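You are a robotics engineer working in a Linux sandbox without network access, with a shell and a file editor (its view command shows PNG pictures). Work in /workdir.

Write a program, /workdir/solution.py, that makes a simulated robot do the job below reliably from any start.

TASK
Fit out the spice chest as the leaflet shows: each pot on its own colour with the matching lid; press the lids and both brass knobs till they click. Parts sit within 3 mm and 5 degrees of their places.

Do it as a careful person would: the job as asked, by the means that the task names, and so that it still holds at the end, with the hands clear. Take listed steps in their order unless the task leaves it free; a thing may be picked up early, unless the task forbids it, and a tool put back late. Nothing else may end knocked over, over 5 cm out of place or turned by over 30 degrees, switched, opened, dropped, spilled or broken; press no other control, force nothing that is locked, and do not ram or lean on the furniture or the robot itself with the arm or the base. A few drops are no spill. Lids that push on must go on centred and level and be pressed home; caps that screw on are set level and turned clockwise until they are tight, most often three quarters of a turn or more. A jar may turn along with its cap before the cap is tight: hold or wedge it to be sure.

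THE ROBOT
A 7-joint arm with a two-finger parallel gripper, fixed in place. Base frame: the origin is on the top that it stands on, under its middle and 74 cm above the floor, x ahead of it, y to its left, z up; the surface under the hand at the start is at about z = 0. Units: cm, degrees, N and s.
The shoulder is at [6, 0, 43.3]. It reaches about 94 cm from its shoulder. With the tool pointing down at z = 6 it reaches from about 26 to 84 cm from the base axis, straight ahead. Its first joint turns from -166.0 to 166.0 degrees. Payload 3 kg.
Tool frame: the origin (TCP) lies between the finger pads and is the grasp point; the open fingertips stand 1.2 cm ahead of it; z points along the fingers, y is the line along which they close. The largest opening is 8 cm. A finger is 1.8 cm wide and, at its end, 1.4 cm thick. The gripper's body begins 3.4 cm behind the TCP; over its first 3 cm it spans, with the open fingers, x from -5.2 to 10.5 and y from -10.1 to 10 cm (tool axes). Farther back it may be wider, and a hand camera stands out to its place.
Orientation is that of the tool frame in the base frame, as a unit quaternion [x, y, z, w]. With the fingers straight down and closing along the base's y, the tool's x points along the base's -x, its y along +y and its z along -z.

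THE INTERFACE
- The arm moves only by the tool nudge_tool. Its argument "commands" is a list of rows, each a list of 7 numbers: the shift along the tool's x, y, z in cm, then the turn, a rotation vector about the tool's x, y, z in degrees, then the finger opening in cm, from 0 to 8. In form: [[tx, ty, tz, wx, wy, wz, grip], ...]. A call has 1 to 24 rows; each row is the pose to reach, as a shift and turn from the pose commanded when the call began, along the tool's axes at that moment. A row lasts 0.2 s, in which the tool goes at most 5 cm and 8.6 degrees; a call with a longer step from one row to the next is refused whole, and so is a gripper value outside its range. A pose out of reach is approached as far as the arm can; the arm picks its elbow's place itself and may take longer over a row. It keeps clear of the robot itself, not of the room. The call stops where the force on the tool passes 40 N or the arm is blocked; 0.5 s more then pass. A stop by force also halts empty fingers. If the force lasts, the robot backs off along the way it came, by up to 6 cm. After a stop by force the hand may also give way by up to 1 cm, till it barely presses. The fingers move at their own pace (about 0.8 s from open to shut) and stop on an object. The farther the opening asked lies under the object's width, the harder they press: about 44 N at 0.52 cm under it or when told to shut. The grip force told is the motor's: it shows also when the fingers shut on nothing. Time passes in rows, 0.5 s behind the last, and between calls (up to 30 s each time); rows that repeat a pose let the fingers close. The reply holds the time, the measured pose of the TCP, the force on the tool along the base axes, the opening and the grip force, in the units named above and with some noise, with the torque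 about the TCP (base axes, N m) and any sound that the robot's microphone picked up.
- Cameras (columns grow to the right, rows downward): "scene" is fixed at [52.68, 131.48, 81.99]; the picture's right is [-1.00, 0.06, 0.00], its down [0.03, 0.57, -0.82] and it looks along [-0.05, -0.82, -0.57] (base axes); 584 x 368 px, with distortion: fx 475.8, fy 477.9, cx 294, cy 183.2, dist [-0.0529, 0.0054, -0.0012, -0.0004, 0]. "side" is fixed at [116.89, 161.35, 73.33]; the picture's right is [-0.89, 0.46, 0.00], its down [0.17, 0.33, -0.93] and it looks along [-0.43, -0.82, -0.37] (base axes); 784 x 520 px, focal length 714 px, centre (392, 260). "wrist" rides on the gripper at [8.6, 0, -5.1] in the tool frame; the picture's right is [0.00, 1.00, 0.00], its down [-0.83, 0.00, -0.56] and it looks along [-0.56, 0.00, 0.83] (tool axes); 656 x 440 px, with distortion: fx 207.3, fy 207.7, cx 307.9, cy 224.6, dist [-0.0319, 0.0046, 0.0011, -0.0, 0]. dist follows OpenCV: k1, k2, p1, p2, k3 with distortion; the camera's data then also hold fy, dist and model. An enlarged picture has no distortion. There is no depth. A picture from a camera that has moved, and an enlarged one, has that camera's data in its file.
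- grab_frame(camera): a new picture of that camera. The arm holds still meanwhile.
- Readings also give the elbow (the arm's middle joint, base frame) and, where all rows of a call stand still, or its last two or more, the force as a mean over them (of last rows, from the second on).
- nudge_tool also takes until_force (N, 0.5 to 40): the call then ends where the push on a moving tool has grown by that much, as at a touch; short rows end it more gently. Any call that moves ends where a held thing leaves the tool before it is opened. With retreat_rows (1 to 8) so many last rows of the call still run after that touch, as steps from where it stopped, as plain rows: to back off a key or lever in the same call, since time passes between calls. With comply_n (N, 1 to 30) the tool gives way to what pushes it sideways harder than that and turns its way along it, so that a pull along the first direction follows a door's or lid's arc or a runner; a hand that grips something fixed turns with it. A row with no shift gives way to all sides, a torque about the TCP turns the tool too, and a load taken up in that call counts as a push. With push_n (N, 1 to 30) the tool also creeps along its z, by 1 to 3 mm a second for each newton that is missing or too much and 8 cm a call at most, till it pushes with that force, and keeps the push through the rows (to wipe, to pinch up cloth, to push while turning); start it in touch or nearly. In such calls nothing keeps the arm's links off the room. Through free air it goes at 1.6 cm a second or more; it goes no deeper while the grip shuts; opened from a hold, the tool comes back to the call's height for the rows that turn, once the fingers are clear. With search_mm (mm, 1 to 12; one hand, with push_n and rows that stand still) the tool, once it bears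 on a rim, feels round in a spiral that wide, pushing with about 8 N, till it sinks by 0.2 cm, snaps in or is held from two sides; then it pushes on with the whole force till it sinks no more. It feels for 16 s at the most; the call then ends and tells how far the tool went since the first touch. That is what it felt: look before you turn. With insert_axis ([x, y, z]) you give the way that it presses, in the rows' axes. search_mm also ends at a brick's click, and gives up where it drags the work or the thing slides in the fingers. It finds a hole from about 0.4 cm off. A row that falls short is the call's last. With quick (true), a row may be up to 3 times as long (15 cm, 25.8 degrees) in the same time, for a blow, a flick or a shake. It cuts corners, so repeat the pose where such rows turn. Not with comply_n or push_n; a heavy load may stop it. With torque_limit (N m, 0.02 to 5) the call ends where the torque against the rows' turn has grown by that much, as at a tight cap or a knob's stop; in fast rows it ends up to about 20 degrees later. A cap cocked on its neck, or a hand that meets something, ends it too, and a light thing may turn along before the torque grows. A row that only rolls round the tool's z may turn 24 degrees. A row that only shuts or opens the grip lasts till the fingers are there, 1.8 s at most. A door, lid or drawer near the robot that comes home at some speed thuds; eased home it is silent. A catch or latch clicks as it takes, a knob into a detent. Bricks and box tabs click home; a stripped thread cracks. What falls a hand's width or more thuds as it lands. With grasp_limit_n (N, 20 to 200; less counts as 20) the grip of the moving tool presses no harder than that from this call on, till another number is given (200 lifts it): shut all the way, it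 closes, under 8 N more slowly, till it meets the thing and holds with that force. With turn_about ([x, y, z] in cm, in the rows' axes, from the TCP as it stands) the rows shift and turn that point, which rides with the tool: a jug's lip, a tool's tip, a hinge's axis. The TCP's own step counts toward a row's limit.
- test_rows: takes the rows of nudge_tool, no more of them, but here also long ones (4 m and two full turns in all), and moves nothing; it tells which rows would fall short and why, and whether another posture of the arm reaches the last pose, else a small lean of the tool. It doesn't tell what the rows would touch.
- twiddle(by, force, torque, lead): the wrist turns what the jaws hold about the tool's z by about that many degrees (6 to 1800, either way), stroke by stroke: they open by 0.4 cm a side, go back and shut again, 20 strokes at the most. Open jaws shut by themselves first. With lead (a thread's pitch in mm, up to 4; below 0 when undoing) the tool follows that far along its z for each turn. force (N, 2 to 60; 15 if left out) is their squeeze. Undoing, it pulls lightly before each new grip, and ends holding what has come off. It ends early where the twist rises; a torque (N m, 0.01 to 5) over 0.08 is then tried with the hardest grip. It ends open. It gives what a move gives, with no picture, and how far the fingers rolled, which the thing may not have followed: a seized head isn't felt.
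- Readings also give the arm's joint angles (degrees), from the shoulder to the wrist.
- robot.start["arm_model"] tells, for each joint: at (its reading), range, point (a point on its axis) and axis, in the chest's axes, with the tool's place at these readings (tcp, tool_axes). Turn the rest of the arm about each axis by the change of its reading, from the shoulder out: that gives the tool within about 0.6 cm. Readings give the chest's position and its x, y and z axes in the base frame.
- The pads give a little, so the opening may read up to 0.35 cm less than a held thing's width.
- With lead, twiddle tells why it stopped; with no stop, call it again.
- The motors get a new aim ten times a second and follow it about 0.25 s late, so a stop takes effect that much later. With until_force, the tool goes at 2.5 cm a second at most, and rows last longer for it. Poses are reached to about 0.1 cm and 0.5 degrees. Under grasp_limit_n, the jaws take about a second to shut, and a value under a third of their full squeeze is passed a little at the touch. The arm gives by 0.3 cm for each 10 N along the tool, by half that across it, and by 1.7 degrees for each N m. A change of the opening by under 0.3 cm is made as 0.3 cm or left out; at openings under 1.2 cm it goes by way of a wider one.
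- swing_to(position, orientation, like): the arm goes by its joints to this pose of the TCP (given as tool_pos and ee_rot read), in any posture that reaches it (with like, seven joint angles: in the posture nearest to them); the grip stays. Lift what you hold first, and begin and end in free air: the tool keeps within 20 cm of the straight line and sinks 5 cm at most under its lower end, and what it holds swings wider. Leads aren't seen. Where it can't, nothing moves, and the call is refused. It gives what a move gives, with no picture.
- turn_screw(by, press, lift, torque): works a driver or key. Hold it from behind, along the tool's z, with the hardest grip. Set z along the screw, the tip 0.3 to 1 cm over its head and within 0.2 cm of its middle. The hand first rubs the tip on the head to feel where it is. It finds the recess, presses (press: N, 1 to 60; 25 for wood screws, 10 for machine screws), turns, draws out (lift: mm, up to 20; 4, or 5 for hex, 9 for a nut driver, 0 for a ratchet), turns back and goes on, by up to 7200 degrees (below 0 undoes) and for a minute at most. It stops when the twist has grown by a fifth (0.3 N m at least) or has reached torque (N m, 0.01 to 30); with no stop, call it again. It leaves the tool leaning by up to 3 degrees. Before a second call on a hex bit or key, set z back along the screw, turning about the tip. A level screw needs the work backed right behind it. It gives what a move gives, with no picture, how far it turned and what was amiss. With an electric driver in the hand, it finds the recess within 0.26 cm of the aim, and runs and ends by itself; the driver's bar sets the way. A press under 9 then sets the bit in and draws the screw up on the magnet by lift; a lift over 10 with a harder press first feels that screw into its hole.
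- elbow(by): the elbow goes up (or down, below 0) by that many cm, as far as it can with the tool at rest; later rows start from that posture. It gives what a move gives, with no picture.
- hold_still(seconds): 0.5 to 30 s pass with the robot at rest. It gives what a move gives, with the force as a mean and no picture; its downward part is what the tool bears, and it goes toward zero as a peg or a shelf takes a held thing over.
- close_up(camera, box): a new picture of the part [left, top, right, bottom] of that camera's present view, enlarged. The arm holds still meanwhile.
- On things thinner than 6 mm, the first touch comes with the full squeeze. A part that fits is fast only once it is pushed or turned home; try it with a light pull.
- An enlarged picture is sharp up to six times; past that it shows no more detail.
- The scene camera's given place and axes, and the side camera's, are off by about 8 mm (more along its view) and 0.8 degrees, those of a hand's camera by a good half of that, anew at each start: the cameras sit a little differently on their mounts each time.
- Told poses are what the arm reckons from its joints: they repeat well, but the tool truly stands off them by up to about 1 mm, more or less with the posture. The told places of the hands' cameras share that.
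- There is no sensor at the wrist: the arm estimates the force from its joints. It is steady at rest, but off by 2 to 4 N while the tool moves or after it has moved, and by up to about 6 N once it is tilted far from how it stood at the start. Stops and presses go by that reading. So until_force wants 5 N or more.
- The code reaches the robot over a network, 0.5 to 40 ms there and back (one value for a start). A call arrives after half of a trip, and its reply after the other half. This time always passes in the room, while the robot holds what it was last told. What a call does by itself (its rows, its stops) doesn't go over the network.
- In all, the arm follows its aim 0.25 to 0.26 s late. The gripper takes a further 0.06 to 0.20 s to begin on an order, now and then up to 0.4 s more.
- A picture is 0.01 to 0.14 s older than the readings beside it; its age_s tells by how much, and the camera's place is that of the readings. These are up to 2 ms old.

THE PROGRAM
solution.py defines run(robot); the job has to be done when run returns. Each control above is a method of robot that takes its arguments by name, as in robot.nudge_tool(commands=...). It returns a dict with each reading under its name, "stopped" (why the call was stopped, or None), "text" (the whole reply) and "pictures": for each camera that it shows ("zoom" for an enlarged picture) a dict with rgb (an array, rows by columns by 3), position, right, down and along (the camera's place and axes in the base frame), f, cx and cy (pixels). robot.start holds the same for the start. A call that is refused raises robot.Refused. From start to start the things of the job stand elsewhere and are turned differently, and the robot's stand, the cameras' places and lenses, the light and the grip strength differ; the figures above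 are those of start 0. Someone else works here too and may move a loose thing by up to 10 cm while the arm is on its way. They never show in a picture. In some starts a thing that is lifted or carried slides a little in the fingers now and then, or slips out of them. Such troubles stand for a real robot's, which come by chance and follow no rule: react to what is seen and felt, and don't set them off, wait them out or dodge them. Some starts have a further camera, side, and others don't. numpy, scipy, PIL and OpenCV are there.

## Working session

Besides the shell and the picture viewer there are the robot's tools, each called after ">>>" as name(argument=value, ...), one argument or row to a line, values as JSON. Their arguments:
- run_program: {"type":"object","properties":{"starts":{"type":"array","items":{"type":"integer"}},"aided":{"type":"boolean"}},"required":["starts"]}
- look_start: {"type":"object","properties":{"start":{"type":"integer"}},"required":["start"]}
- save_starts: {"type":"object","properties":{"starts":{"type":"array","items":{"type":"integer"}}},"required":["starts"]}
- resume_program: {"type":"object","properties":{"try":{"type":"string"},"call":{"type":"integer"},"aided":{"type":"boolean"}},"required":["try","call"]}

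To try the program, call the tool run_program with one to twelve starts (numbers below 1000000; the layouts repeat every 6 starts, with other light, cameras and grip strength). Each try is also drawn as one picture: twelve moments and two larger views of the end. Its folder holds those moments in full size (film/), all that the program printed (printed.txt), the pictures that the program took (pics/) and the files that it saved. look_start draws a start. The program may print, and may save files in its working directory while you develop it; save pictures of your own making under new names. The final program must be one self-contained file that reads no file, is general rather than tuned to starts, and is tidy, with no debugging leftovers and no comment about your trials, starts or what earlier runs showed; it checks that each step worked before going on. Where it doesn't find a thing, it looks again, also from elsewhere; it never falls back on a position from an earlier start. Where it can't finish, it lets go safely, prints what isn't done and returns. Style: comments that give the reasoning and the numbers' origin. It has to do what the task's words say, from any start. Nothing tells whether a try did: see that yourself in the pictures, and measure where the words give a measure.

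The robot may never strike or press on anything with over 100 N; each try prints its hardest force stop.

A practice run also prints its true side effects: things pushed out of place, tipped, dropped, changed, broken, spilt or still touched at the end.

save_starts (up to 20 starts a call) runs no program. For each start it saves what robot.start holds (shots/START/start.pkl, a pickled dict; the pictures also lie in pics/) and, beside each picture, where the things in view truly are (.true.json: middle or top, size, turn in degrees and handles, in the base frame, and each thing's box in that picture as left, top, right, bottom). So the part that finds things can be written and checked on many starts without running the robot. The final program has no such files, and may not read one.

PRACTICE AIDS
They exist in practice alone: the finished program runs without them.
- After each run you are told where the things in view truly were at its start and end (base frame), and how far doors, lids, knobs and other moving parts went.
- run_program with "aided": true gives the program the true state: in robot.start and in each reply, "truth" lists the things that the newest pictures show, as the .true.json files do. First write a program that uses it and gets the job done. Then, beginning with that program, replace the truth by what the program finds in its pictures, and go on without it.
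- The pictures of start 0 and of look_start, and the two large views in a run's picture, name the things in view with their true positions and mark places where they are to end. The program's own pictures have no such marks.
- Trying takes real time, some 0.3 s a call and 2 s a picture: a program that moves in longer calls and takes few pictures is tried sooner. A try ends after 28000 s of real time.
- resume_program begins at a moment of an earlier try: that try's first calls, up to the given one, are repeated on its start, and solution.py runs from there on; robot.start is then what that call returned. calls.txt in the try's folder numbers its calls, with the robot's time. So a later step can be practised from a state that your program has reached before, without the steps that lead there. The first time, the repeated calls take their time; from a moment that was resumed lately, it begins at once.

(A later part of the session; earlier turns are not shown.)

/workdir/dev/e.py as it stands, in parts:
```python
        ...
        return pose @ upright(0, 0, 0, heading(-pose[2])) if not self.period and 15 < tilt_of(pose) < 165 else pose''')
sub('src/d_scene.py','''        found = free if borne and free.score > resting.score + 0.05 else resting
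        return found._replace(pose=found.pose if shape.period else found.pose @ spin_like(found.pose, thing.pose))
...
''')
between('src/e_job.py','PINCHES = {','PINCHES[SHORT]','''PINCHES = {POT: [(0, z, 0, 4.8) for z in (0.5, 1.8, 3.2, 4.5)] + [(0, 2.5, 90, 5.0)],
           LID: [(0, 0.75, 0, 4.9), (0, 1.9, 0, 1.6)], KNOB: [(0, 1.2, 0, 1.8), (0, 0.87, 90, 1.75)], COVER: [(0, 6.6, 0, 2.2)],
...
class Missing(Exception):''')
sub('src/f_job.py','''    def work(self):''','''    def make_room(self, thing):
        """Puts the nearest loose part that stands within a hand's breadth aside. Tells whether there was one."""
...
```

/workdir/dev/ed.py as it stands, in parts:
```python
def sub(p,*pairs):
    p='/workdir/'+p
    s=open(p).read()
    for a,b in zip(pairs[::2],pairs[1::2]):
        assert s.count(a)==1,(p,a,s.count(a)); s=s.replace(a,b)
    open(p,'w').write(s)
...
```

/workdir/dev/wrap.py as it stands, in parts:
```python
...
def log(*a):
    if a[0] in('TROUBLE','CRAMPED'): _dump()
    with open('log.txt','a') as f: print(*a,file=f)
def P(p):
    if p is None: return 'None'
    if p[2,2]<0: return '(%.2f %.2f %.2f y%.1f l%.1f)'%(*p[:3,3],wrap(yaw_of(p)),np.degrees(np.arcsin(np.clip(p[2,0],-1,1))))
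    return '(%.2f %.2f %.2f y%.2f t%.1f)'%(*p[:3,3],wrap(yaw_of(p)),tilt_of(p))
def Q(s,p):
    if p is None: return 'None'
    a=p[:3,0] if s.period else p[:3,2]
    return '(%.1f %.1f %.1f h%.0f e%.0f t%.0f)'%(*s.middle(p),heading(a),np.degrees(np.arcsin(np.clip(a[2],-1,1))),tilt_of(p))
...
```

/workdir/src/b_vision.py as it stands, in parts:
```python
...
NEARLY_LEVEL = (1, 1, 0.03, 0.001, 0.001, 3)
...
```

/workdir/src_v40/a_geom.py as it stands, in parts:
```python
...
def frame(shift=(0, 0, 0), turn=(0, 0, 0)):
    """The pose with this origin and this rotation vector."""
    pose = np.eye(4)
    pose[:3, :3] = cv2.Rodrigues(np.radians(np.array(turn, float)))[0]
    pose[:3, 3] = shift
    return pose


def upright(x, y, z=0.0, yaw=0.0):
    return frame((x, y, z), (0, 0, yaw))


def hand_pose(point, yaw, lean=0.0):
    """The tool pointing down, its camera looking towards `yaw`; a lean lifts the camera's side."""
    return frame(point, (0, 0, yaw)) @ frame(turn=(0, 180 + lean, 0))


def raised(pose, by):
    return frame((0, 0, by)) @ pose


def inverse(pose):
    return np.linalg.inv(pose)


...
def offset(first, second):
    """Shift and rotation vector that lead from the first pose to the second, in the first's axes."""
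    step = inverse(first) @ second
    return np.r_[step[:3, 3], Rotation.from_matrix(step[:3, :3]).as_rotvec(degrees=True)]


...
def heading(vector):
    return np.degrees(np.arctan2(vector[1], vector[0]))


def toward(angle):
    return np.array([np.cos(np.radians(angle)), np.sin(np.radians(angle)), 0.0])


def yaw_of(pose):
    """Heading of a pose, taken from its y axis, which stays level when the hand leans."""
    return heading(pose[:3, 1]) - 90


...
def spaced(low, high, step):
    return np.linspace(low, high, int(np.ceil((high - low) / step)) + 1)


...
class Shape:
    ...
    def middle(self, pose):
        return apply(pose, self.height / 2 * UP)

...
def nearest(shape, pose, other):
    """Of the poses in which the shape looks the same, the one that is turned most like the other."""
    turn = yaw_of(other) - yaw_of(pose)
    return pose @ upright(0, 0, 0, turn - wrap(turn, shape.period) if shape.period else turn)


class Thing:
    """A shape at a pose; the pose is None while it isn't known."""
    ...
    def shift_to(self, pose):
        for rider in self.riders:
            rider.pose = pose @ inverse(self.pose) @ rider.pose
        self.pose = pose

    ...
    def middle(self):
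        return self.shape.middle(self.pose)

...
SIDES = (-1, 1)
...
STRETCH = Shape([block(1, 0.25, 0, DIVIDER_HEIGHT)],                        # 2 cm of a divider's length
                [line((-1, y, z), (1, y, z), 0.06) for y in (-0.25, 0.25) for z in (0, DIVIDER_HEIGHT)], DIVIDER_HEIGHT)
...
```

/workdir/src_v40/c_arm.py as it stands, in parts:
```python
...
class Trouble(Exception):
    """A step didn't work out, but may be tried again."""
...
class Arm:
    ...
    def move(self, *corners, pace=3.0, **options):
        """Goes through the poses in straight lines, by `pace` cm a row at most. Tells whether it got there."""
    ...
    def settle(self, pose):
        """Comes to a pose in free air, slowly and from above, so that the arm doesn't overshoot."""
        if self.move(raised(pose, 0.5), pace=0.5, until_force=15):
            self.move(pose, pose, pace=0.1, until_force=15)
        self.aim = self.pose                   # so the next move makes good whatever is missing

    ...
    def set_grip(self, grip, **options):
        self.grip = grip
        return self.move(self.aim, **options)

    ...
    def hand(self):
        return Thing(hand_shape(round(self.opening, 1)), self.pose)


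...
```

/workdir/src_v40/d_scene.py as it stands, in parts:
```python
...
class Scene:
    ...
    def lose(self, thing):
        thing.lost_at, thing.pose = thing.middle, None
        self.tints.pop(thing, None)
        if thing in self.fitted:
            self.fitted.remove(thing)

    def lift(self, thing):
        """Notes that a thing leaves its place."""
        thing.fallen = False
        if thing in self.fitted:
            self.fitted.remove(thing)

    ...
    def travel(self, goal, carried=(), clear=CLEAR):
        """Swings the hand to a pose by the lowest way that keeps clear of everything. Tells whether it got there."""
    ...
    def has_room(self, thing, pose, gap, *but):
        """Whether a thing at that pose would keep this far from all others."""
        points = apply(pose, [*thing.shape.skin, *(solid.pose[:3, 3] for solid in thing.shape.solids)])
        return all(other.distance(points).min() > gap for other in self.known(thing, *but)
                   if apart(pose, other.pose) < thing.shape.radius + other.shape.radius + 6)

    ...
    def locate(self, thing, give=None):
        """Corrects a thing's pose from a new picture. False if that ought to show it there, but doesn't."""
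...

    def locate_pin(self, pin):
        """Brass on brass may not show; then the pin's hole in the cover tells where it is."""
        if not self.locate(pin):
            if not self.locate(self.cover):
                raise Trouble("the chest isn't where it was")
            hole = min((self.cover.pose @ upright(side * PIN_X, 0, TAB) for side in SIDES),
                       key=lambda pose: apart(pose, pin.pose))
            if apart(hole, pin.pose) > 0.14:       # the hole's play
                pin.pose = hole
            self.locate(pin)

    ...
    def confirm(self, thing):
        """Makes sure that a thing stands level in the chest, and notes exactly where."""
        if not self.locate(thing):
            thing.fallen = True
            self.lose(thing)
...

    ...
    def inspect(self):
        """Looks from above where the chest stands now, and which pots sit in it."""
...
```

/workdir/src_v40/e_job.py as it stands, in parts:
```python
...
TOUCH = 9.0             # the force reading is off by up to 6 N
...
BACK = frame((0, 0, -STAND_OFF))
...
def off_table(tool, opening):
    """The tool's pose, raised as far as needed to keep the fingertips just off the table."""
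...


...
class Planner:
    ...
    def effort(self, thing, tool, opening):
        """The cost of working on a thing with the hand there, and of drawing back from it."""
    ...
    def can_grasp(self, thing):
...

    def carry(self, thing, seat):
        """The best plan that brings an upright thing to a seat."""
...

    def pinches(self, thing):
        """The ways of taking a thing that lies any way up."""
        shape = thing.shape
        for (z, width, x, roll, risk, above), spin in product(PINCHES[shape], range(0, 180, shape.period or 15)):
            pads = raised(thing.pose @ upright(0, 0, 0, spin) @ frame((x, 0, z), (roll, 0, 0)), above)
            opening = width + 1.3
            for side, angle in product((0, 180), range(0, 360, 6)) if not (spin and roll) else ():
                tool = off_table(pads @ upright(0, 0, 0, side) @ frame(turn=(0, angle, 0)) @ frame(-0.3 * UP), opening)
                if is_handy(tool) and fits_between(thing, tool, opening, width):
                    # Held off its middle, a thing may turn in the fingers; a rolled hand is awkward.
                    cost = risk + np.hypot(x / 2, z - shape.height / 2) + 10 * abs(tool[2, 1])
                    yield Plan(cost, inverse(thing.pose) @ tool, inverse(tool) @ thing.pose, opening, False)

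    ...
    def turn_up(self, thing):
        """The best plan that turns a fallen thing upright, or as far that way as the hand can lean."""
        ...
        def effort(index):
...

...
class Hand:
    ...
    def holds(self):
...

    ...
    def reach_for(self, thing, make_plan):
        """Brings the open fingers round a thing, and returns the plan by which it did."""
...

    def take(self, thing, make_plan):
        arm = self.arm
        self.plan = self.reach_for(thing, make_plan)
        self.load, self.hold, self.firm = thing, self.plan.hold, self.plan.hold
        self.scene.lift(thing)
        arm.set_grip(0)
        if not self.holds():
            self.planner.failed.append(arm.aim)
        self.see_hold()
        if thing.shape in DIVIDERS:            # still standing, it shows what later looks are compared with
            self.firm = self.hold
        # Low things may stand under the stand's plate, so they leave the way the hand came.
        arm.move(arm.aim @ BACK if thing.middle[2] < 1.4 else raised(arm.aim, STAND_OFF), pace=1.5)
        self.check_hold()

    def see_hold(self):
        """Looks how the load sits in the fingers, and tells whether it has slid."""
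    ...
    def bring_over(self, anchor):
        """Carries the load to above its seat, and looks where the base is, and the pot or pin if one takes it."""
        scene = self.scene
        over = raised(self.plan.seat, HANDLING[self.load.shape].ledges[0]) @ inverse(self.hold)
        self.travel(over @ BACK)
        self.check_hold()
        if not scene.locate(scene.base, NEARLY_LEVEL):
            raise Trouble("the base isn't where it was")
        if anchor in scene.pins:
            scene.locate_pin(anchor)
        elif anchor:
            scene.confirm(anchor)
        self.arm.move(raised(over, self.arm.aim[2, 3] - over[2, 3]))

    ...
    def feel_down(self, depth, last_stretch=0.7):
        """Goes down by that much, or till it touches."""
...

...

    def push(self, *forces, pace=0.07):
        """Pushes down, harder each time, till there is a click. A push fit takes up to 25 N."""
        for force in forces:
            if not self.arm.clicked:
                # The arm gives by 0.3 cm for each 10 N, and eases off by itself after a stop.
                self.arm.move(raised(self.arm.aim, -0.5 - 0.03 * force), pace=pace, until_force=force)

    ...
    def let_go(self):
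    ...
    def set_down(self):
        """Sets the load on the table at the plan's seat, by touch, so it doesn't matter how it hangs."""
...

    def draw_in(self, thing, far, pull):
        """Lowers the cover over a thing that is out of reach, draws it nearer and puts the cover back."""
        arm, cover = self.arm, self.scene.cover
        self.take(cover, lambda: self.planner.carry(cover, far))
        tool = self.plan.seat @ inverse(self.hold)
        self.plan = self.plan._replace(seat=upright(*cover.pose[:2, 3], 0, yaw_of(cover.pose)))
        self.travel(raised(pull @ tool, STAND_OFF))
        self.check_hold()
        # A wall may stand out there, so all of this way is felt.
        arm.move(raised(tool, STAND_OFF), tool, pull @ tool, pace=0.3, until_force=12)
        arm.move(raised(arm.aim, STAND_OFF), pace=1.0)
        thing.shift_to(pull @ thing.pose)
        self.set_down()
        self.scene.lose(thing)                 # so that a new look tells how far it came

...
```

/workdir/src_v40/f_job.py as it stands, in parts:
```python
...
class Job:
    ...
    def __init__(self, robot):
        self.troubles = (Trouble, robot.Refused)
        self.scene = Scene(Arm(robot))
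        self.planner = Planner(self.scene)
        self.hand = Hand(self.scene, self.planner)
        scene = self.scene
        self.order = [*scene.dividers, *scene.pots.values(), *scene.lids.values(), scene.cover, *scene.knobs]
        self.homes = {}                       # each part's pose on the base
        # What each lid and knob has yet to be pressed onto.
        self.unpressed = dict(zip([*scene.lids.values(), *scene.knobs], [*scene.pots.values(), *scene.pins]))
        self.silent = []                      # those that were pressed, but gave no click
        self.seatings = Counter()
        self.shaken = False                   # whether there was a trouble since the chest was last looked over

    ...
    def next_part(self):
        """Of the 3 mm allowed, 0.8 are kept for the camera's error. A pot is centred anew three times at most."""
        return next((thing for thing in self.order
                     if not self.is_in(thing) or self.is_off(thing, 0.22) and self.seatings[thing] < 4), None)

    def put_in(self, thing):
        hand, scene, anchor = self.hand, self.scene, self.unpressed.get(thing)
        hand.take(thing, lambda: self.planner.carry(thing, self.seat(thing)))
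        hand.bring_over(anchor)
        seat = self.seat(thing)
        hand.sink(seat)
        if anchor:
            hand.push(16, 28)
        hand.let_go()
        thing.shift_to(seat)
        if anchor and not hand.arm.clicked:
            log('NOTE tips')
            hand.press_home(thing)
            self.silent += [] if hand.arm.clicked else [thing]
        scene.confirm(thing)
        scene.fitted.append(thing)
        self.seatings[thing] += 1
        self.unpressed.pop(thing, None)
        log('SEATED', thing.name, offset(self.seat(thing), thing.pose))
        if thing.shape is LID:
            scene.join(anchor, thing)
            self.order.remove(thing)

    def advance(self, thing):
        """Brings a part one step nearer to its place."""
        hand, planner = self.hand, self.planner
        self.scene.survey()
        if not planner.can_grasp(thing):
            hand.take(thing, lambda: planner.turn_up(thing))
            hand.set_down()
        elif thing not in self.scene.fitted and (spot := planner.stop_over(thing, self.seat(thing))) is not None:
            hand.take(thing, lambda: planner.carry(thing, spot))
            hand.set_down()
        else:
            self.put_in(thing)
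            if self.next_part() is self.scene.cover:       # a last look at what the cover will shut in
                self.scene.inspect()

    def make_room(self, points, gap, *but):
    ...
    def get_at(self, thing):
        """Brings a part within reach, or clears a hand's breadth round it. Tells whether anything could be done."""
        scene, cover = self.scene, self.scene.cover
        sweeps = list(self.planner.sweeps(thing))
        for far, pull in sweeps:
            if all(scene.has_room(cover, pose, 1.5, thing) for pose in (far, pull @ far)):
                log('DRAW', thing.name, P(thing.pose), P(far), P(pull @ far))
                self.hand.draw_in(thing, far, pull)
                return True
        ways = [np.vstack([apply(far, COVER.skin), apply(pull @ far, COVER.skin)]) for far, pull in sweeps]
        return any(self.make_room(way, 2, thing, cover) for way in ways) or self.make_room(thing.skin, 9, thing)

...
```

View /workdir/pics/a.png

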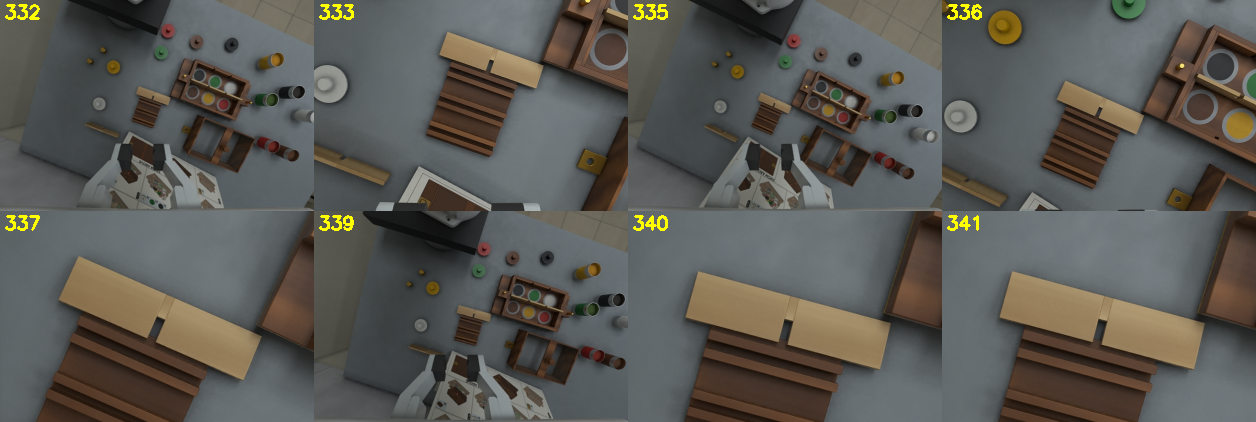

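```bash
cd /workdir; cat > /tmp/e2.py <<'EOF'
import sys; sys.path.insert(0,'/workdir/dev')
from ed import *
sub('src/e_job.py',
'''    def pinches(self, thing):''','''    def shoves(self, thing):
        """The ways of pushing a lying divider along till an end is in the open: the tool's first and last pose."""
        scene, half = self.scene, thing.shape.radius
        if thing.shape not in DIVIDERS or thing.middle[2] > 1.5 or abs(thing.pose[2, 0]) > 0.1:
            return
        for length, side, turn in product((3, 5, 8, 12, 16), SIDES, (90, -90)):
            way, end = toward(heading(side * thing.pose[:3, 0])), thing.pose @ upright(side * (half - 1), 0)
            # The shut fingers go edgewise, where they are narrower than the divider, and start 6 mm behind it.
            first = off_table(hand_pose(thing.middle * (1, 1, 0) - (half + 2) * way, heading(way) + turn), 0)
            shifts = [frame(step * way) for step in spaced(0, length + 0.6, 1.5)]
            if scene.has_room(Thing(STRETCH), frame(length * way) @ end, 2.6, thing) and all(
                    np.isfinite(self.effort(thing, shift @ first, 0))
                    and scene.has_room(thing, shift @ thing.pose, -0.4) for shift in shifts):
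                yield first, shifts[-1] @ first

    def pinches(self, thing):''',
'''    def take(self, thing, make_plan):
        arm = self.arm
        self.plan = self.reach_for(thing, make_plan)
        self.load, self.hold, self.firm = thing, self.plan.hold, self.plan.hold
        self.scene.lift(thing)
        arm.set_grip(0)
        if not self.holds():
            self.planner.failed.append(arm.aim)
        self.see_hold()
        if thing.shape in DIVIDERS:            # still standing, it shows what later looks are compared with
            self.firm = self.hold
''','''    def shut_on(self, thing, plan):
        self.load, self.plan, self.hold, self.firm = thing, plan, plan.hold, plan.hold
        self.scene.lift(thing)
        self.arm.set_grip(0)
        if not self.holds():
            self.planner.failed.append(self.arm.aim)
        self.see_hold()
        if thing.shape in DIVIDERS:            # still standing, it shows what later looks are compared with
            self.firm = self.hold

    def take(self, thing, make_plan):
        arm = self.arm
        self.shut_on(thing, self.reach_for(thing, make_plan))
''',
'''        if not scene.locate(scene.base, NEARLY_LEVEL):
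            raise Trouble("the base isn't where it was")
''','''        scene.locate_base()
''',
'''    def push(self, *forces, pace=0.07):''','''    def centre(self, pot, seat):
        """Shifts a pot onto its spot, just off the floor. One that stands off isn't risked on a second carry."""
        shift = upright(*(seat - pot.pose)[:2, 3])
        plan = self.reach_for(pot, lambda: self.planner.carry(pot, seat))
        seat = shift @ pot.pose                # as it is seen from here, so the arm's own error drops out
        self.shut_on(pot, plan._replace(seat=nearest(pot.shape, seat, pot.pose)))
        self.arm.settle(raised(self.plan.seat, 0.1) @ inverse(self.hold), 0.1)
        self.feel_down(0.4)
        self.let_go()
        pot.shift_to(seat)

    def push(self, *forces, pace=0.07):''',
'''    def draw_in(self, thing, far, pull):''','''    def shove(self, thing, first, last):
        """Pushes a thing over the table with the shut fingertips."""
        arm = self.arm
        arm.set_grip(0)
        self.travel(first @ BACK)
        arm.move(first, last, pace=0.15, until_force=TOUCH)
        arm.move(arm.aim @ BACK, pace=1.0)
        thing.shift_to(upright(*(arm.pose - first)[:2, 3]) @ thing.pose)
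        thing.fallen = True
        self.scene.lose(thing)                 # so that a new look tells how it lies now

    def draw_in(self, thing, far, pull):''')
sub('src/e_job.py','''        """Shifts a pot onto its spot, just off the floor. One that stands off isn't risked on a second carry."""
''','''        """Shifts a pot that stands a little off onto its spot, lifting it just clear of the floor."""
''',
'''        seat = shift @ pot.pose                # as it is seen from here, so the arm's own error drops out
        self.shut_on(pot, plan._replace(seat=nearest(pot.shape, seat, pot.pose)))
        self.arm.settle(raised(self.plan.seat, 0.1) @ inverse(self.hold), 0.1)
''','''        # The shift counts from where the pot is seen in this posture, so the arm's own error drops out.
        seat = shift @ upright(*pot.pose[:2, 3], seat[2, 3], yaw_of(pot.pose))
        self.shut_on(pot, plan._replace(seat=seat))
        over = upright(*(seat - pot.pose)[:2, 3], 0.15) @ arm.pose
        arm.move(raised(arm.pose, 0.15), over, over, pace=0.05, until_force=TOUCH)
''','''        shift = upright(*(seat - pot.pose)[:2, 3])
''','''        arm, shift = self.arm, upright(*(seat - pot.pose)[:2, 3])
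''')
sub('src/d_scene.py','''    def locate_pin(self, pin):''','''    def locate_base(self):
        if not self.locate(self.base, NEARLY_LEVEL):
            raise Trouble("the base isn't where it was")

    def locate_pin(self, pin):''')
sub('src/f_job.py','''        self.seatings = Counter()
''','''        self.centrings = Counter()
''','self.seatings[thing] < 4','self.centrings[thing] < 4','centred anew three times at most','centred anew four times at most',
'''        self.seatings[thing] += 1
''','',
'''    def advance(self, thing):''','''    def centre(self, pot):
        self.centrings[pot] += 1
        log('OFF', pot.name, offset(self.seat(pot), pot.pose))
        self.hand.centre(pot, self.seat(pot))
        self.scene.locate_base()
        self.scene.confirm(pot)
        self.scene.fitted.append(pot)
        log('CENTRED', pot.name, offset(self.seat(pot), pot.pose))

    def advance(self, thing):''',
'''        if not planner.can_grasp(thing):
            hand.take(thing, lambda: planner.turn_up(thing))
            hand.set_down()
        elif thing not in self.scene.fitted and (spot :=''','''        if thing in self.scene.fitted:
            self.centre(thing)
        elif not planner.can_grasp(thing):
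            hand.take(thing, lambda: planner.turn_up(thing))
            hand.set_down()
        elif (spot :=''',
'''            if self.next_part() is self.scene.cover:       # a last look at what the cover will shut in
                self.scene.inspect()
''','''        if thing is not self.scene.cover and self.next_part() is self.scene.cover:
            self.scene.inspect()               # a last look at what the cover will shut in
''',
'''        """Brings a part within reach, or clears a hand's breadth round it. Tells whether anything could be done."""
        scene, cover = self.scene, self.scene.cover
''','''        """Brings a part into the open or within reach, or clears a hand's breadth round it. Tells whether it could."""
        scene, cover = self.scene, self.scene.cover
        if shove := next(self.planner.shoves(thing), None):
            log('SHOVE', Q(thing.shape, thing.pose), P(shove[0]), P(shove[1]))
            self.hand.shove(thing, *shove)
            return True
''')
EOF
python3 /tmp/e2.py; ./build.sh; sed -n 40,95p src/f_job.py; grep -h -B12 "SEATED yellow pot" runs/046_start81/log.txt | grep "nudge\|HOLD\|locate\|SEATED" | head -9 | sed -E 's/ M \[[^]]*\]//' | cut -c1-130
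```

```text
2226 solution.py

    def is_off(self, thing, allowed):
        """Whether a pot stands off its spot. Slots and pins leave the other parts no such play."""
        return thing.shape in POTS and apart(thing.pose, self.seat(thing)) > allowed

    def next_part(self):
        """Of the 3 mm allowed, 0.8 are kept for the camera's error. A pot is centred anew four times at most."""
        return next((thing for thing in self.order
                     if not self.is_in(thing) or self.is_off(thing, 0.22) and self.centrings[thing] < 4), None)

    def put_in(self, thing):
        hand, scene, anchor = self.hand, self.scene, self.unpressed.get(thing)
        hand.take(thing, lambda: self.planner.carry(thing, self.seat(thing)))
        hand.bring_over(anchor)
        seat = self.seat(thing)
        hand.sink(seat)
        if anchor:
            hand.push(16, 28)
        hand.let_go()
        thing.shift_to(seat)
        if anchor and not hand.arm.clicked:
            log('NOTE tips')
            hand.press_home(thing)
            self.silent += [] if hand.arm.clicked else [thing]
        scene.confirm(thing)
        scene.fitted.append(thing)
        self.unpressed.pop(thing, None)
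        log('SEATED', thing.name, offset(self.seat(thing), thing.pose))
        if thing.shape is LID:
            scene.join(anchor, thing)
            self.order.remove(thing)

    def centre(self, pot):
        self.centrings[pot] += 1
        log('OFF', pot.name, offset(self.seat(pot), pot.pose))
        self.hand.centre(pot, self.seat(pot))
        self.scene.locate_base()
        self.scene.confirm(pot)
        self.scene.fitted.append(pot)
        log('CENTRED', pot.name, offset(self.seat(pot), pot.pose))

    def advance(self, thing):
        """Brings a part one step nearer to its place."""
        hand, planner = self.hand, self.planner
        self.scene.survey()
        if thing in self.scene.fitted:
            self.centre(thing)
        elif not planner.can_grasp(thing):
            hand.take(thing, lambda: planner.turn_up(thing))
            hand.set_down()
        elif (spot := planner.stop_over(thing, self.seat(thing))) is not None:
            hand.take(thing, lambda: planner.carry(thing, spot))
            hand.set_down()
        else:
            self.put_in(thing)
        if thing is not self.scene.cover and self.next_part() is self.scene.cover:
  #239 nudge 10 {'until_force': 9.0} (50.21 18.31 9.52 y41.6 l-0.1) F [1.2, 1.8, 0.2] op 4.66 36.7 t 249.6   
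HOLD [-0.1  -0.12 -0.02 -0.05  0.03 -0.  ] (50.37 18.29 4.74 y-48.42 t0.1)
  #241 nudge 12 {'until_force': 9.0} (50.28 18.30 7.34 y41.6 l-0.1) F [0.1, 0.9, -0.6] op 4.66 37.0 t 253.2   
  #242 nudge 11 {'until_force': 9.0} (50.30 18.35 6.82 y41.6 l-0.1) F [-1.0, 0.1, 5.1] op 4.66 37.1 t 255.9   
HOLD [-0.02 -0.12 -0.01  0.    0.05 -0.01] (50.41 18.27 2.03 y-48.40 t0.1)
  #244 nudge 1  (50.31 18.36 6.81 y41.6 l-0.1) F [0.3, -0.2, 0.5] op 5.99 0.1 t 257.9   
  #245 nudge 3  (50.16 18.32 13.61 y41.6 l-0.1) F [2.1, 2.4, -0.3] op 5.99 0.0 t 259.1   
   fit v136 locate POT (50.48 18.35 1.96 y41.46 t0.0) s0.79 v0.93 d [ 0.13 -0.02  0.   -0.   -0.   -0.01]
SEATED yellow pot [ 0.13 -0.02  0.   -0.   -0.   -0.01]
```

```bash
cd /workdir && ls && wc -l solution.py final_v40.py && diff -r src src_v40 | wc -l && cat build.sh && cat dev/x30.py
```

```text
__pycache__
build.sh
dev
ev
final_v31.py
final_v39.py
final_v40.py
fn.sh
lg
mont.py
pics
runs
sh
shots
sm
solution.py
src
src_v17
src_v23
src_v27
src_v31
src_v33
src_v35
src_v37
src_v38
src_v39
src_v40
start0
tr.py
  2226 solution.py
  2078 final_v40.py
  4304 total
125
#!/bin/bash
# build.sh [final | experiment.py]
cd /workdir
if [ "$1" = final ]; then cat src/*.py | grep -v "^ *log(" > solution.py; else cat src/*.py dev/wrap.py $1 > solution.py; fi
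python3 -m py_compile solution.py && wc -l solution.py
def _run(robot):
    global EASY_REACH
    job=Job(robot); S=job.scene; H=job.hand; A=S.arm
    job.prepare(); S.survey()
    p=S.pots['brown']; EASY_REACH=norm((p.middle-A.shoulder)[:2])-5
    HANDLING[COVER]=HANDLING[COVER]._replace(leans=(42,))
    for k in range(7):
        try:
            S.survey()
            if norm((p.middle-A.shoulder)[:2])<EASY_REACH+2: break
            log('X get_at',job.get_at(p))
        except job.troubles as e: log('X trouble',e); H.free()
    log('X r',norm((p.middle-A.shoulder)[:2]),EASY_REACH)
    EASY_REACH=83
    job.order=[*S.dividers,p,S.pots['yellow'],S.lids['brown']]
    job.work(); log('X closed',_nm(p.shape))
    for shift in ((0,0,-2),(1.2,0.5,0),None):
        if job.next_part(): break
        H.take(p,lambda:job.planner.carry(p,job.seat(p)))
        if shift: A.move(frame(shift)@A.aim)
        else: H.travel(raised(S.free_spots(p)[0]@upright(0,0,0,yaw_of(p.pose))@frame(turn=(0,35,0)),7)@inverse(H.hold))
        A.set_grip(3); A.set_grip(0); job.shaken=True; job.seatings.clear(); log('X DROP',shift)
        job.work(); log('X back',job.next_part() is None)
    job.leave()
```

```bash
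cd /workdir && diff -ru src_v40 src --exclude=__pycache__
```

```text
diff -ru '--exclude=__pycache__' src_v40/d_scene.py src/d_scene.py
--- src_v40/d_scene.py	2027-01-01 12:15:02.256495896 +0000
+++ src/d_scene.py	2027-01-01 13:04:16.208177165 +0000
@@ -366,6 +366,10 @@
             self.note(thing, found.pose)
         return is_there(thing.shape, found) or found.shown <= HIDDEN
 
+    def locate_base(self):
+        if not self.locate(self.base, NEARLY_LEVEL):
+            raise Trouble("the base isn't where it was")
+
     def locate_pin(self, pin):
         """Brass on brass may not show; then the pin's hole in the cover tells where it is."""
         if not self.locate(pin):
diff -ru '--exclude=__pycache__' src_v40/e_job.py src/e_job.py
--- src_v40/e_job.py	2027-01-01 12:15:02.256575386 +0000
+++ src/e_job.py	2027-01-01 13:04:16.207936905 +0000
@@ -195,6 +195,21 @@
                     and np.isfinite(self.carry(cover, far).cost)):
                 yield far, pull
 
+    def shoves(self, thing):
+        """The ways of pushing a lying divider along till an end is in the open: the tool's first and last pose."""
+        scene, half = self.scene, thing.shape.radius
+        if thing.shape not in DIVIDERS or thing.middle[2] > 1.5 or abs(thing.pose[2, 0]) > 0.1:
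+            return
+        for length, side, turn in product((3, 5, 8, 12, 16), SIDES, (90, -90)):
+            way, end = toward(heading(side * thing.pose[:3, 0])), thing.pose @ upright(side * (half - 1), 0)
+            # The shut fingers go edgewise, where they are narrower than the divider, and start 6 mm behind it.
+            first = off_table(hand_pose(thing.middle * (1, 1, 0) - (half + 2) * way, heading(way) + turn), 0)
+            shifts = [frame(step * way) for step in spaced(0, length + 0.6, 1.5)]
+            if scene.has_room(Thing(STRETCH), frame(length * way) @ end, 2.6, thing) and all(
+                    np.isfinite(self.effort(thing, shift @ first, 0))
+                    and scene.has_room(thing, shift @ thing.pose, -0.4) for shift in shifts):
+                yield first, shifts[-1] @ first
+
     def pinches(self, thing):
         """The ways of taking a thing that lies any way up."""
         shape = thing.shape
@@ -299,17 +314,19 @@
                 return plan
         raise Trouble("the fingers can't get round it")
 
-    def take(self, thing, make_plan):
-        arm = self.arm
-        self.plan = self.reach_for(thing, make_plan)
-        self.load, self.hold, self.firm = thing, self.plan.hold, self.plan.hold
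+    def shut_on(self, thing, plan):
+        self.load, self.plan, self.hold, self.firm = thing, plan, plan.hold, plan.hold
         self.scene.lift(thing)
-        arm.set_grip(0)
+        self.arm.set_grip(0)
         if not self.holds():
-            self.planner.failed.append(arm.aim)
+            self.planner.failed.append(self.arm.aim)
         self.see_hold()
         if thing.shape in DIVIDERS:            # still standing, it shows what later looks are compared with
             self.firm = self.hold
+
+    def take(self, thing, make_plan):
+        arm = self.arm
+        self.shut_on(thing, self.reach_for(thing, make_plan))
         # Low things may stand under the stand's plate, so they leave the way the hand came.
         arm.move(arm.aim @ BACK if thing.middle[2] < 1.4 else raised(arm.aim, STAND_OFF), pace=1.5)
         self.check_hold()
@@ -344,8 +361,7 @@
         over = raised(self.plan.seat, HANDLING[self.load.shape].ledges[0]) @ inverse(self.hold)
         self.travel(over @ BACK)
         self.check_hold()
-        if not scene.locate(scene.base, NEARLY_LEVEL):
-            raise Trouble("the base isn't where it was")
+        scene.locate_base()
         if anchor in scene.pins:
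             scene.locate_pin(anchor)
         elif anchor:
@@ -396,6 +412,19 @@
             self.arm.move(raised(self.arm.aim, ahead[0] + 0.7 - self.height_over(seat)), pace=0.5)
         raise Trouble("it won't go in")
 
+    def centre(self, pot, seat):
+        """Shifts a pot that stands a little off onto its spot, lifting it just clear of the floor."""
+        arm, shift = self.arm, upright(*(seat - pot.pose)[:2, 3])
+        plan = self.reach_for(pot, lambda: self.planner.carry(pot, seat))
+        # The shift counts from where the pot is seen in this posture, so the arm's own error drops out.
+        seat = shift @ upright(*pot.pose[:2, 3], seat[2, 3], yaw_of(pot.pose))
+        self.shut_on(pot, plan._replace(seat=seat))
+        over = upright(*(seat - pot.pose)[:2, 3], 0.15) @ arm.pose
+        arm.move(raised(arm.pose, 0.15), over, over, pace=0.05, until_force=TOUCH)
+        self.feel_down(0.4)
+        self.let_go()
+        pot.shift_to(seat)
+
     def push(self, *forces, pace=0.07):
         """Pushes down, harder each time, till there is a click. A push fit takes up to 25 N."""
         for force in forces:
@@ -447,6 +476,17 @@
         if not self.scene.locate(thing):
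             self.scene.lose(thing)
 
+    def shove(self, thing, first, last):
+        """Pushes a thing over the table with the shut fingertips."""
+        arm = self.arm
+        arm.set_grip(0)
+        self.travel(first @ BACK)
+        arm.move(first, last, pace=0.15, until_force=TOUCH)
+        arm.move(arm.aim @ BACK, pace=1.0)
+        thing.shift_to(upright(*(arm.pose - first)[:2, 3]) @ thing.pose)
+        thing.fallen = True
+        self.scene.lose(thing)                 # so that a new look tells how it lies now
+
     def draw_in(self, thing, far, pull):
         """Lowers the cover over a thing that is out of reach, draws it nearer and puts the cover back."""
         arm, cover = self.arm, self.scene.cover
diff -ru '--exclude=__pycache__' src_v40/f_job.py src/f_job.py
--- src_v40/f_job.py	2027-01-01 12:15:02.256597766 +0000
+++ src/f_job.py	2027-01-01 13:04:16.208414065 +0000
@@ -16,7 +16,7 @@
         # What each lid and knob has yet to be pressed onto.
         self.unpressed = dict(zip([*scene.lids.values(), *scene.knobs], [*scene.pots.values(), *scene.pins]))
         self.silent = []                      # those that were pressed, but gave no click
-        self.seatings = Counter()
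+        self.centrings = Counter()
         self.shaken = False                   # whether there was a trouble since the chest was last looked over
 
     def prepare(self):
@@ -43,9 +43,9 @@
         return thing.shape in POTS and apart(thing.pose, self.seat(thing)) > allowed
 
     def next_part(self):
-        """Of the 3 mm allowed, 0.8 are kept for the camera's error. A pot is centred anew three times at most."""
+        """Of the 3 mm allowed, 0.8 are kept for the camera's error. A pot is centred anew four times at most."""
         return next((thing for thing in self.order
-                     if not self.is_in(thing) or self.is_off(thing, 0.22) and self.seatings[thing] < 4), None)
+                     if not self.is_in(thing) or self.is_off(thing, 0.22) and self.centrings[thing] < 4), None)
 
     def put_in(self, thing):
         hand, scene, anchor = self.hand, self.scene, self.unpressed.get(thing)
@@ -63,27 +63,37 @@
             self.silent += [] if hand.arm.clicked else [thing]
         scene.confirm(thing)
         scene.fitted.append(thing)
-        self.seatings[thing] += 1
         self.unpressed.pop(thing, None)
         log('SEATED', thing.name, offset(self.seat(thing), thing.pose))
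         if thing.shape is LID:
             scene.join(anchor, thing)
             self.order.remove(thing)
 
+    def centre(self, pot):
+        self.centrings[pot] += 1
+        log('OFF', pot.name, offset(self.seat(pot), pot.pose))
+        self.hand.centre(pot, self.seat(pot))
+        self.scene.locate_base()
+        self.scene.confirm(pot)
+        self.scene.fitted.append(pot)
+        log('CENTRED', pot.name, offset(self.seat(pot), pot.pose))
+
     def advance(self, thing):
         """Brings a part one step nearer to its place."""
         hand, planner = self.hand, self.planner
         self.scene.survey()
-        if not planner.can_grasp(thing):
+        if thing in self.scene.fitted:
+            self.centre(thing)
+        elif not planner.can_grasp(thing):
             hand.take(thing, lambda: planner.turn_up(thing))
             hand.set_down()
-        elif thing not in self.scene.fitted and (spot := planner.stop_over(thing, self.seat(thing))) is not None:
+        elif (spot := planner.stop_over(thing, self.seat(thing))) is not None:
             hand.take(thing, lambda: planner.carry(thing, spot))
             hand.set_down()
         else:
             self.put_in(thing)
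-            if self.next_part() is self.scene.cover:       # a last look at what the cover will shut in
-                self.scene.inspect()
+        if thing is not self.scene.cover and self.next_part() is self.scene.cover:
+            self.scene.inspect()               # a last look at what the cover will shut in
 
     def make_room(self, points, gap, *but):
         """Puts aside the nearest loose part that stands within that gap of the points. Tells whether there was one."""
@@ -97,8 +107,12 @@
         return False
 
     def get_at(self, thing):
-        """Brings a part within reach, or clears a hand's breadth round it. Tells whether anything could be done."""
+        """Brings a part into the open or within reach, or clears a hand's breadth round it. Tells whether it could."""
         scene, cover = self.scene, self.scene.cover
+        if shove := next(self.planner.shoves(thing), None):
+            log('SHOVE', Q(thing.shape, thing.pose), P(shove[0]), P(shove[1]))
+            self.hand.shove(thing, *shove)
+            return True
         sweeps = list(self.planner.sweeps(thing))
         for far, pull in sweeps:
             if all(scene.has_room(cover, pose, 1.5, thing) for pose in (far, pull @ far)):
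```

```bash
cd /workdir && cat dev/q6.py; cat dev/p2.py; cat dev/wrap.py; cat fn.sh
```

```text
from lib import *
import lib
from p2 import setup
lib.log=lambda *a:0
L=1
job,S=setup(L); A=S.arm
st=pickle.load(open([f for f in sorted(glob.glob('/workdir/runs/0[234]*_start*/state*.pkl')) if int(f.split('start')[1].split('/')[0])%6==L][-1],'rb'))
S.leaflet.pose=[t[2] for t in st['things'] if t[1]=='LEAFLET'][0]; S.wall=Thing(WALL,S.leaflet.pose); S.things.append(S.wall); S.table=st['table']
S.dividers[0].pose=S.base.pose@upright(0,0,2); S.dividers[2].pose=upright(7.5,-50,0,0); S.lids['white'].pose=upright(2.4,-41.2); S.lids['black'].pose=upright(41.3,-1.5)
S.lids['yellow'].pose=upright(9,-21); S.knobs[0].pose=upright(0,-22)
d=S.dividers[1]
for roll in (-90,-80,-70,100):
    d.pose=upright(20.9,-30.5,0,3)@SHORT.lying(0,roll); t=time.time()
    pin=list(job.planner.pinches(d)); ok=[p for p in pin if np.isfinite(job.planner.effort(d,d.pose@p.grasp,p.opening))]
    p=job.planner.turn_up(d)
    print(roll,len(pin),len(ok),sorted({round(p.grasp[0,3]) for p in ok}),p.cost,p.seat is not None and (P(d.pose@p.grasp),Q(SHORT,p.seat)),'%.0fs'%(time.time()-t))
print([P(s) for s in S.free_spots(d)])
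import lib
from lib import *
def setup(s):
    class Rb: start=pickle.load(open(f'../shots/{s}/start.pkl','rb')); Refused=KeyError
    job=Job(Rb); S=job.scene
    T={(t['name'],str(t['centre'])):t for c in glob.glob(f'../shots/{s}/pics/*.true.json') for t in json.load(open(c))['things']}.values()
    sh=iter(S.dividers[1:])
    for t in T:
        n=t['name']; yaw=[v for k,v in t.items() if 'yaw' in k or 'turn' in k][0]
        th=S.base if 'base' in n else S.cover if 'cover' in n else S.dividers[0] if 'long' in n else next(sh) if 'short' in n else (S.lids if 'lid' in n else S.pots)[n.split()[0]]
        th.pose=upright(*t['centre'][:2],.5*('divider' in n),yaw)
    S.rack.pose=upright(*np.mean([d.middle for d in S.dividers],0)[:2],0,yaw_of(S.dividers[0].pose)); S.things.append(S.rack); S.woods=[(.72,0)]
    S.table=cv2.convexHull(np.vstack([(0,0,0)]+[t.skin for t in S.known(S.stand)])[:,:2].astype(np.float32))
    return job,S
if __name__=='__main__':
  job,S=setup(4)
  for th,lies in ((S.dividers[0],[(0,90),(0,60),(0,180)]),(S.dividers[1],[(0,90),(0,-90)]),(S.pots['red'],[(90,0),(180,0)]),(S.lids['red'],[(180,0),(146,0)]),(S.knobs[0],[(90,0),(180,0)])):
    old=th.pose
    for a in lies:
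        th.pose=upright(56,-8,0,np.random.uniform(0,360))@th.shape.lying(*a); out=[]
        for k in range(4):
            t=time.time(); p=job.planner.turn_up(th)
            if p.seat is None: out.append('NONE'); break
            out.append('c%.1f l%.0f>l%.0f t%.0f x%.1f %.0fs'%(p.cost,*(np.degrees(np.arcsin(q[2,0])) for q in (th.pose@p.grasp,p.seat@p.grasp)),tilt_of(p.seat),p.seat[2,0],time.time()-t)); th.pose=p.seat
            if tilt_of(p.seat)<70: break
        print(th.name,a,out)
    th.pose=old

# ======== dev wrapper
import pickle, time, traceback, os
np.set_printoptions(precision=2, suppress=True, linewidth=220)
def log(*a):
    if a[0] in('TROUBLE','CRAMPED'): _dump()
    with open('log.txt','a') as f: print(*a,file=f)
def P(p):
    if p is None: return 'None'
    if p[2,2]<0: return '(%.2f %.2f %.2f y%.1f l%.1f)'%(*p[:3,3],wrap(yaw_of(p)),np.degrees(np.arcsin(np.clip(p[2,0],-1,1))))
    return '(%.2f %.2f %.2f y%.2f t%.1f)'%(*p[:3,3],wrap(yaw_of(p)),tilt_of(p))
def Q(s,p):
    if p is None: return 'None'
    a=p[:3,0] if s.period else p[:3,2]
    return '(%.1f %.1f %.1f h%.0f e%.0f t%.0f)'%(*s.middle(p),heading(a),np.degrees(np.arcsin(np.clip(a[2],-1,1))),tilt_of(p))
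_ji=Job.__init__
def _jinit(self,r):
    global _J; _J=self; _ji(self,r)
Job.__init__=_jinit
def _dump():
    S=_J.scene; pickle.dump(dict(things=[(t.name,_nm(t.shape),t.pose,t.fallen,t in S.fitted) for t in S.things],table=S.table,woods=S.woods,error=S.camera.error,failed=_J.planner.failed,joints=S.arm.joints,pose=S.arm.pose,opening=S.arm.opening),open('state%d.pkl'%_R.n,'wb'))
def _nm(s): return next((k for k,v in globals().items() if v is s),'?')
_V=[]; _F=[]
_vi=View.__init__
def _vinit(self,picture,camera,hand):
    _vi(self,picture,camera,hand); self.n=len(_V)
    _V.append(dict({k:v for k,v in picture.items() if k!='rgb'},png=cv2.imencode('.png',picture['rgb'])[1],camera=camera,tool=hand.pose,opening=_R.op))
View.__init__=_vinit
def _wrapfit(_fit):
  def fit(view,shape,pose,*a,**k):
    r=_fit(view,shape,pose,*a,**k)
    who=[f.name for f in traceback.extract_stack(limit=4)][:-1]; who=[w for w in who if w[0]!='<'][-1]
    if who=='best': who=[f.name for f in traceback.extract_stack(limit=6)[:-1] if f.name[0]!='<'][-2]
    if who=='best_fit' or who=='fit_held' and _fit.__name__=='fit' or who in('fit_tumbled','search_fallen','improved'): return r
    kk=dict(zip(('give','reach','others','pivot'),a),**k); kk['others']=[(_nm(o.shape),o.pose) for o in kk.get('others',())]
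    _F.append((view.n,_nm(shape),pose,kk,tuple(r),who))
    if not(who in('fit_held','fit_held_divider','fit_resting') or who in('search','sight_base') and (view.dist.any() or who=='sight_base') or who=='review' and (r[1]>.45 or r[2]<.8)): log('   fit v%d'%view.n,who,_nm(shape),P(r[0]),'s%.2f v%.2f'%r[1:],'d',offset(pose,r[0]))
    return r
  return fit
fit=_wrapfit(fit); best_fit=_wrapfit(best_fit)
_ft=fit_tumbled
def fit_tumbled(view,shape,pose,others):
    r=_ft(view,shape,pose,others); _F.append((view.n,_nm(shape),pose,dict(others=[(_nm(o.shape),o.pose) for o in others]),tuple(r),'tumbled')); return r
class _Rob:
    def __init__(s,r): s.r=r; s.start=r.start; s.Refused=r.Refused; s.op=8; s.n=0
    def __getattr__(s,name):
        def f(**k):
            s.n+=1
            try: r=getattr(s.r,name)(**k)
            except s.Refused as e: log('  #%d REFUSED'%s.n,name,e); raise
            if 'tool_pos' in r and name not in('grab_frame','close_up'):
                s.op=r['opening']; p=frame(r['tool_pos'],Rotation.from_quat(r['ee_rot']).as_rotvec(degrees=True))
                ex={a:b for a,b in r.items() if not a.startswith(('joints allow','mean ','stop')) and a not in('stopped','text','time_s','tool_pos','ee_rot','force','moment','opening','gripper_force','joint angles','elbow','chest position','chest axes','pictures','truth')}
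                log('  #%d'%s.n,name[:5],len(k.get('commands',())),{a:b for a,b in k.items() if a not in('commands','position','orientation','like')} or '',P(p),'F',r['force'],'M',r['moment'],'op',r['opening'],r['gripper_force'],'t',r['time_s'],np.round(r['joint angles']).astype(int) if name=='swing_to' else '',(r['stopped'] or '').replace('stopped in ','').replace('the force on the tool changed by as much','touch')[:44],ex or '')
                with open('texts.txt','a') as g: print('#%d'%s.n,r['text'],file=g)
            elif name=='test_rows': log('  #%d test'%s.n,r['text'][:150])
            return r
        return f
_run=run
def run(robot):
    global _R
    _R=_Rob(robot); t=time.time()
    try: _run(_R)
    except Exception: log(traceback.format_exc()); print(traceback.format_exc().splitlines()[-1])
    log('real %.0f cpu %.0f views %d'%(time.time()-t,time.process_time(),len(_V)))
    for i in range(0,len(_V),20): pickle.dump(_V[i:i+20],open('views%03d.pkl'%i,'wb'))
    pickle.dump(_F,open('fits.pkl','wb'))
_print=print; _seen=set()
def print(*a,**k):
    if k or a not in _seen: _print(*a,**k)
    if not k: _seen.add(a)
f () 
{ 
    sed -n "$2p" runs/${RUN:-025}_start$1/log.txt | grep -v "inspect BASE\|locate BASE\|way [0-9]\|test every\|^   turned" | sed -E 's/ F \[.*\] op/ op/; s/ t [0-9.]+ / /; s/\{.until_force.: ([0-9]+)[.0]*\}/u\1/; s/([0-9]\.[0-9])[0-9]([ )])/\1\2/g; s/ +/ /g' | cut -c1-${3:-130}
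}
g () 
{ 
    sed -n "$2p" runs/${RUN}_start$1/log.txt | grep -v "firm \|way [0-9]\|test every" | sed -E 's/ M \[[^]]*\]//; s/ t [0-9.]+ / /; s/\{.until_force.: ([0-9]+)[.0]*\}/u\1/; s/ +/ /g; s/as was asked.*commande//' | cut -c1-${3:-150}
}
```

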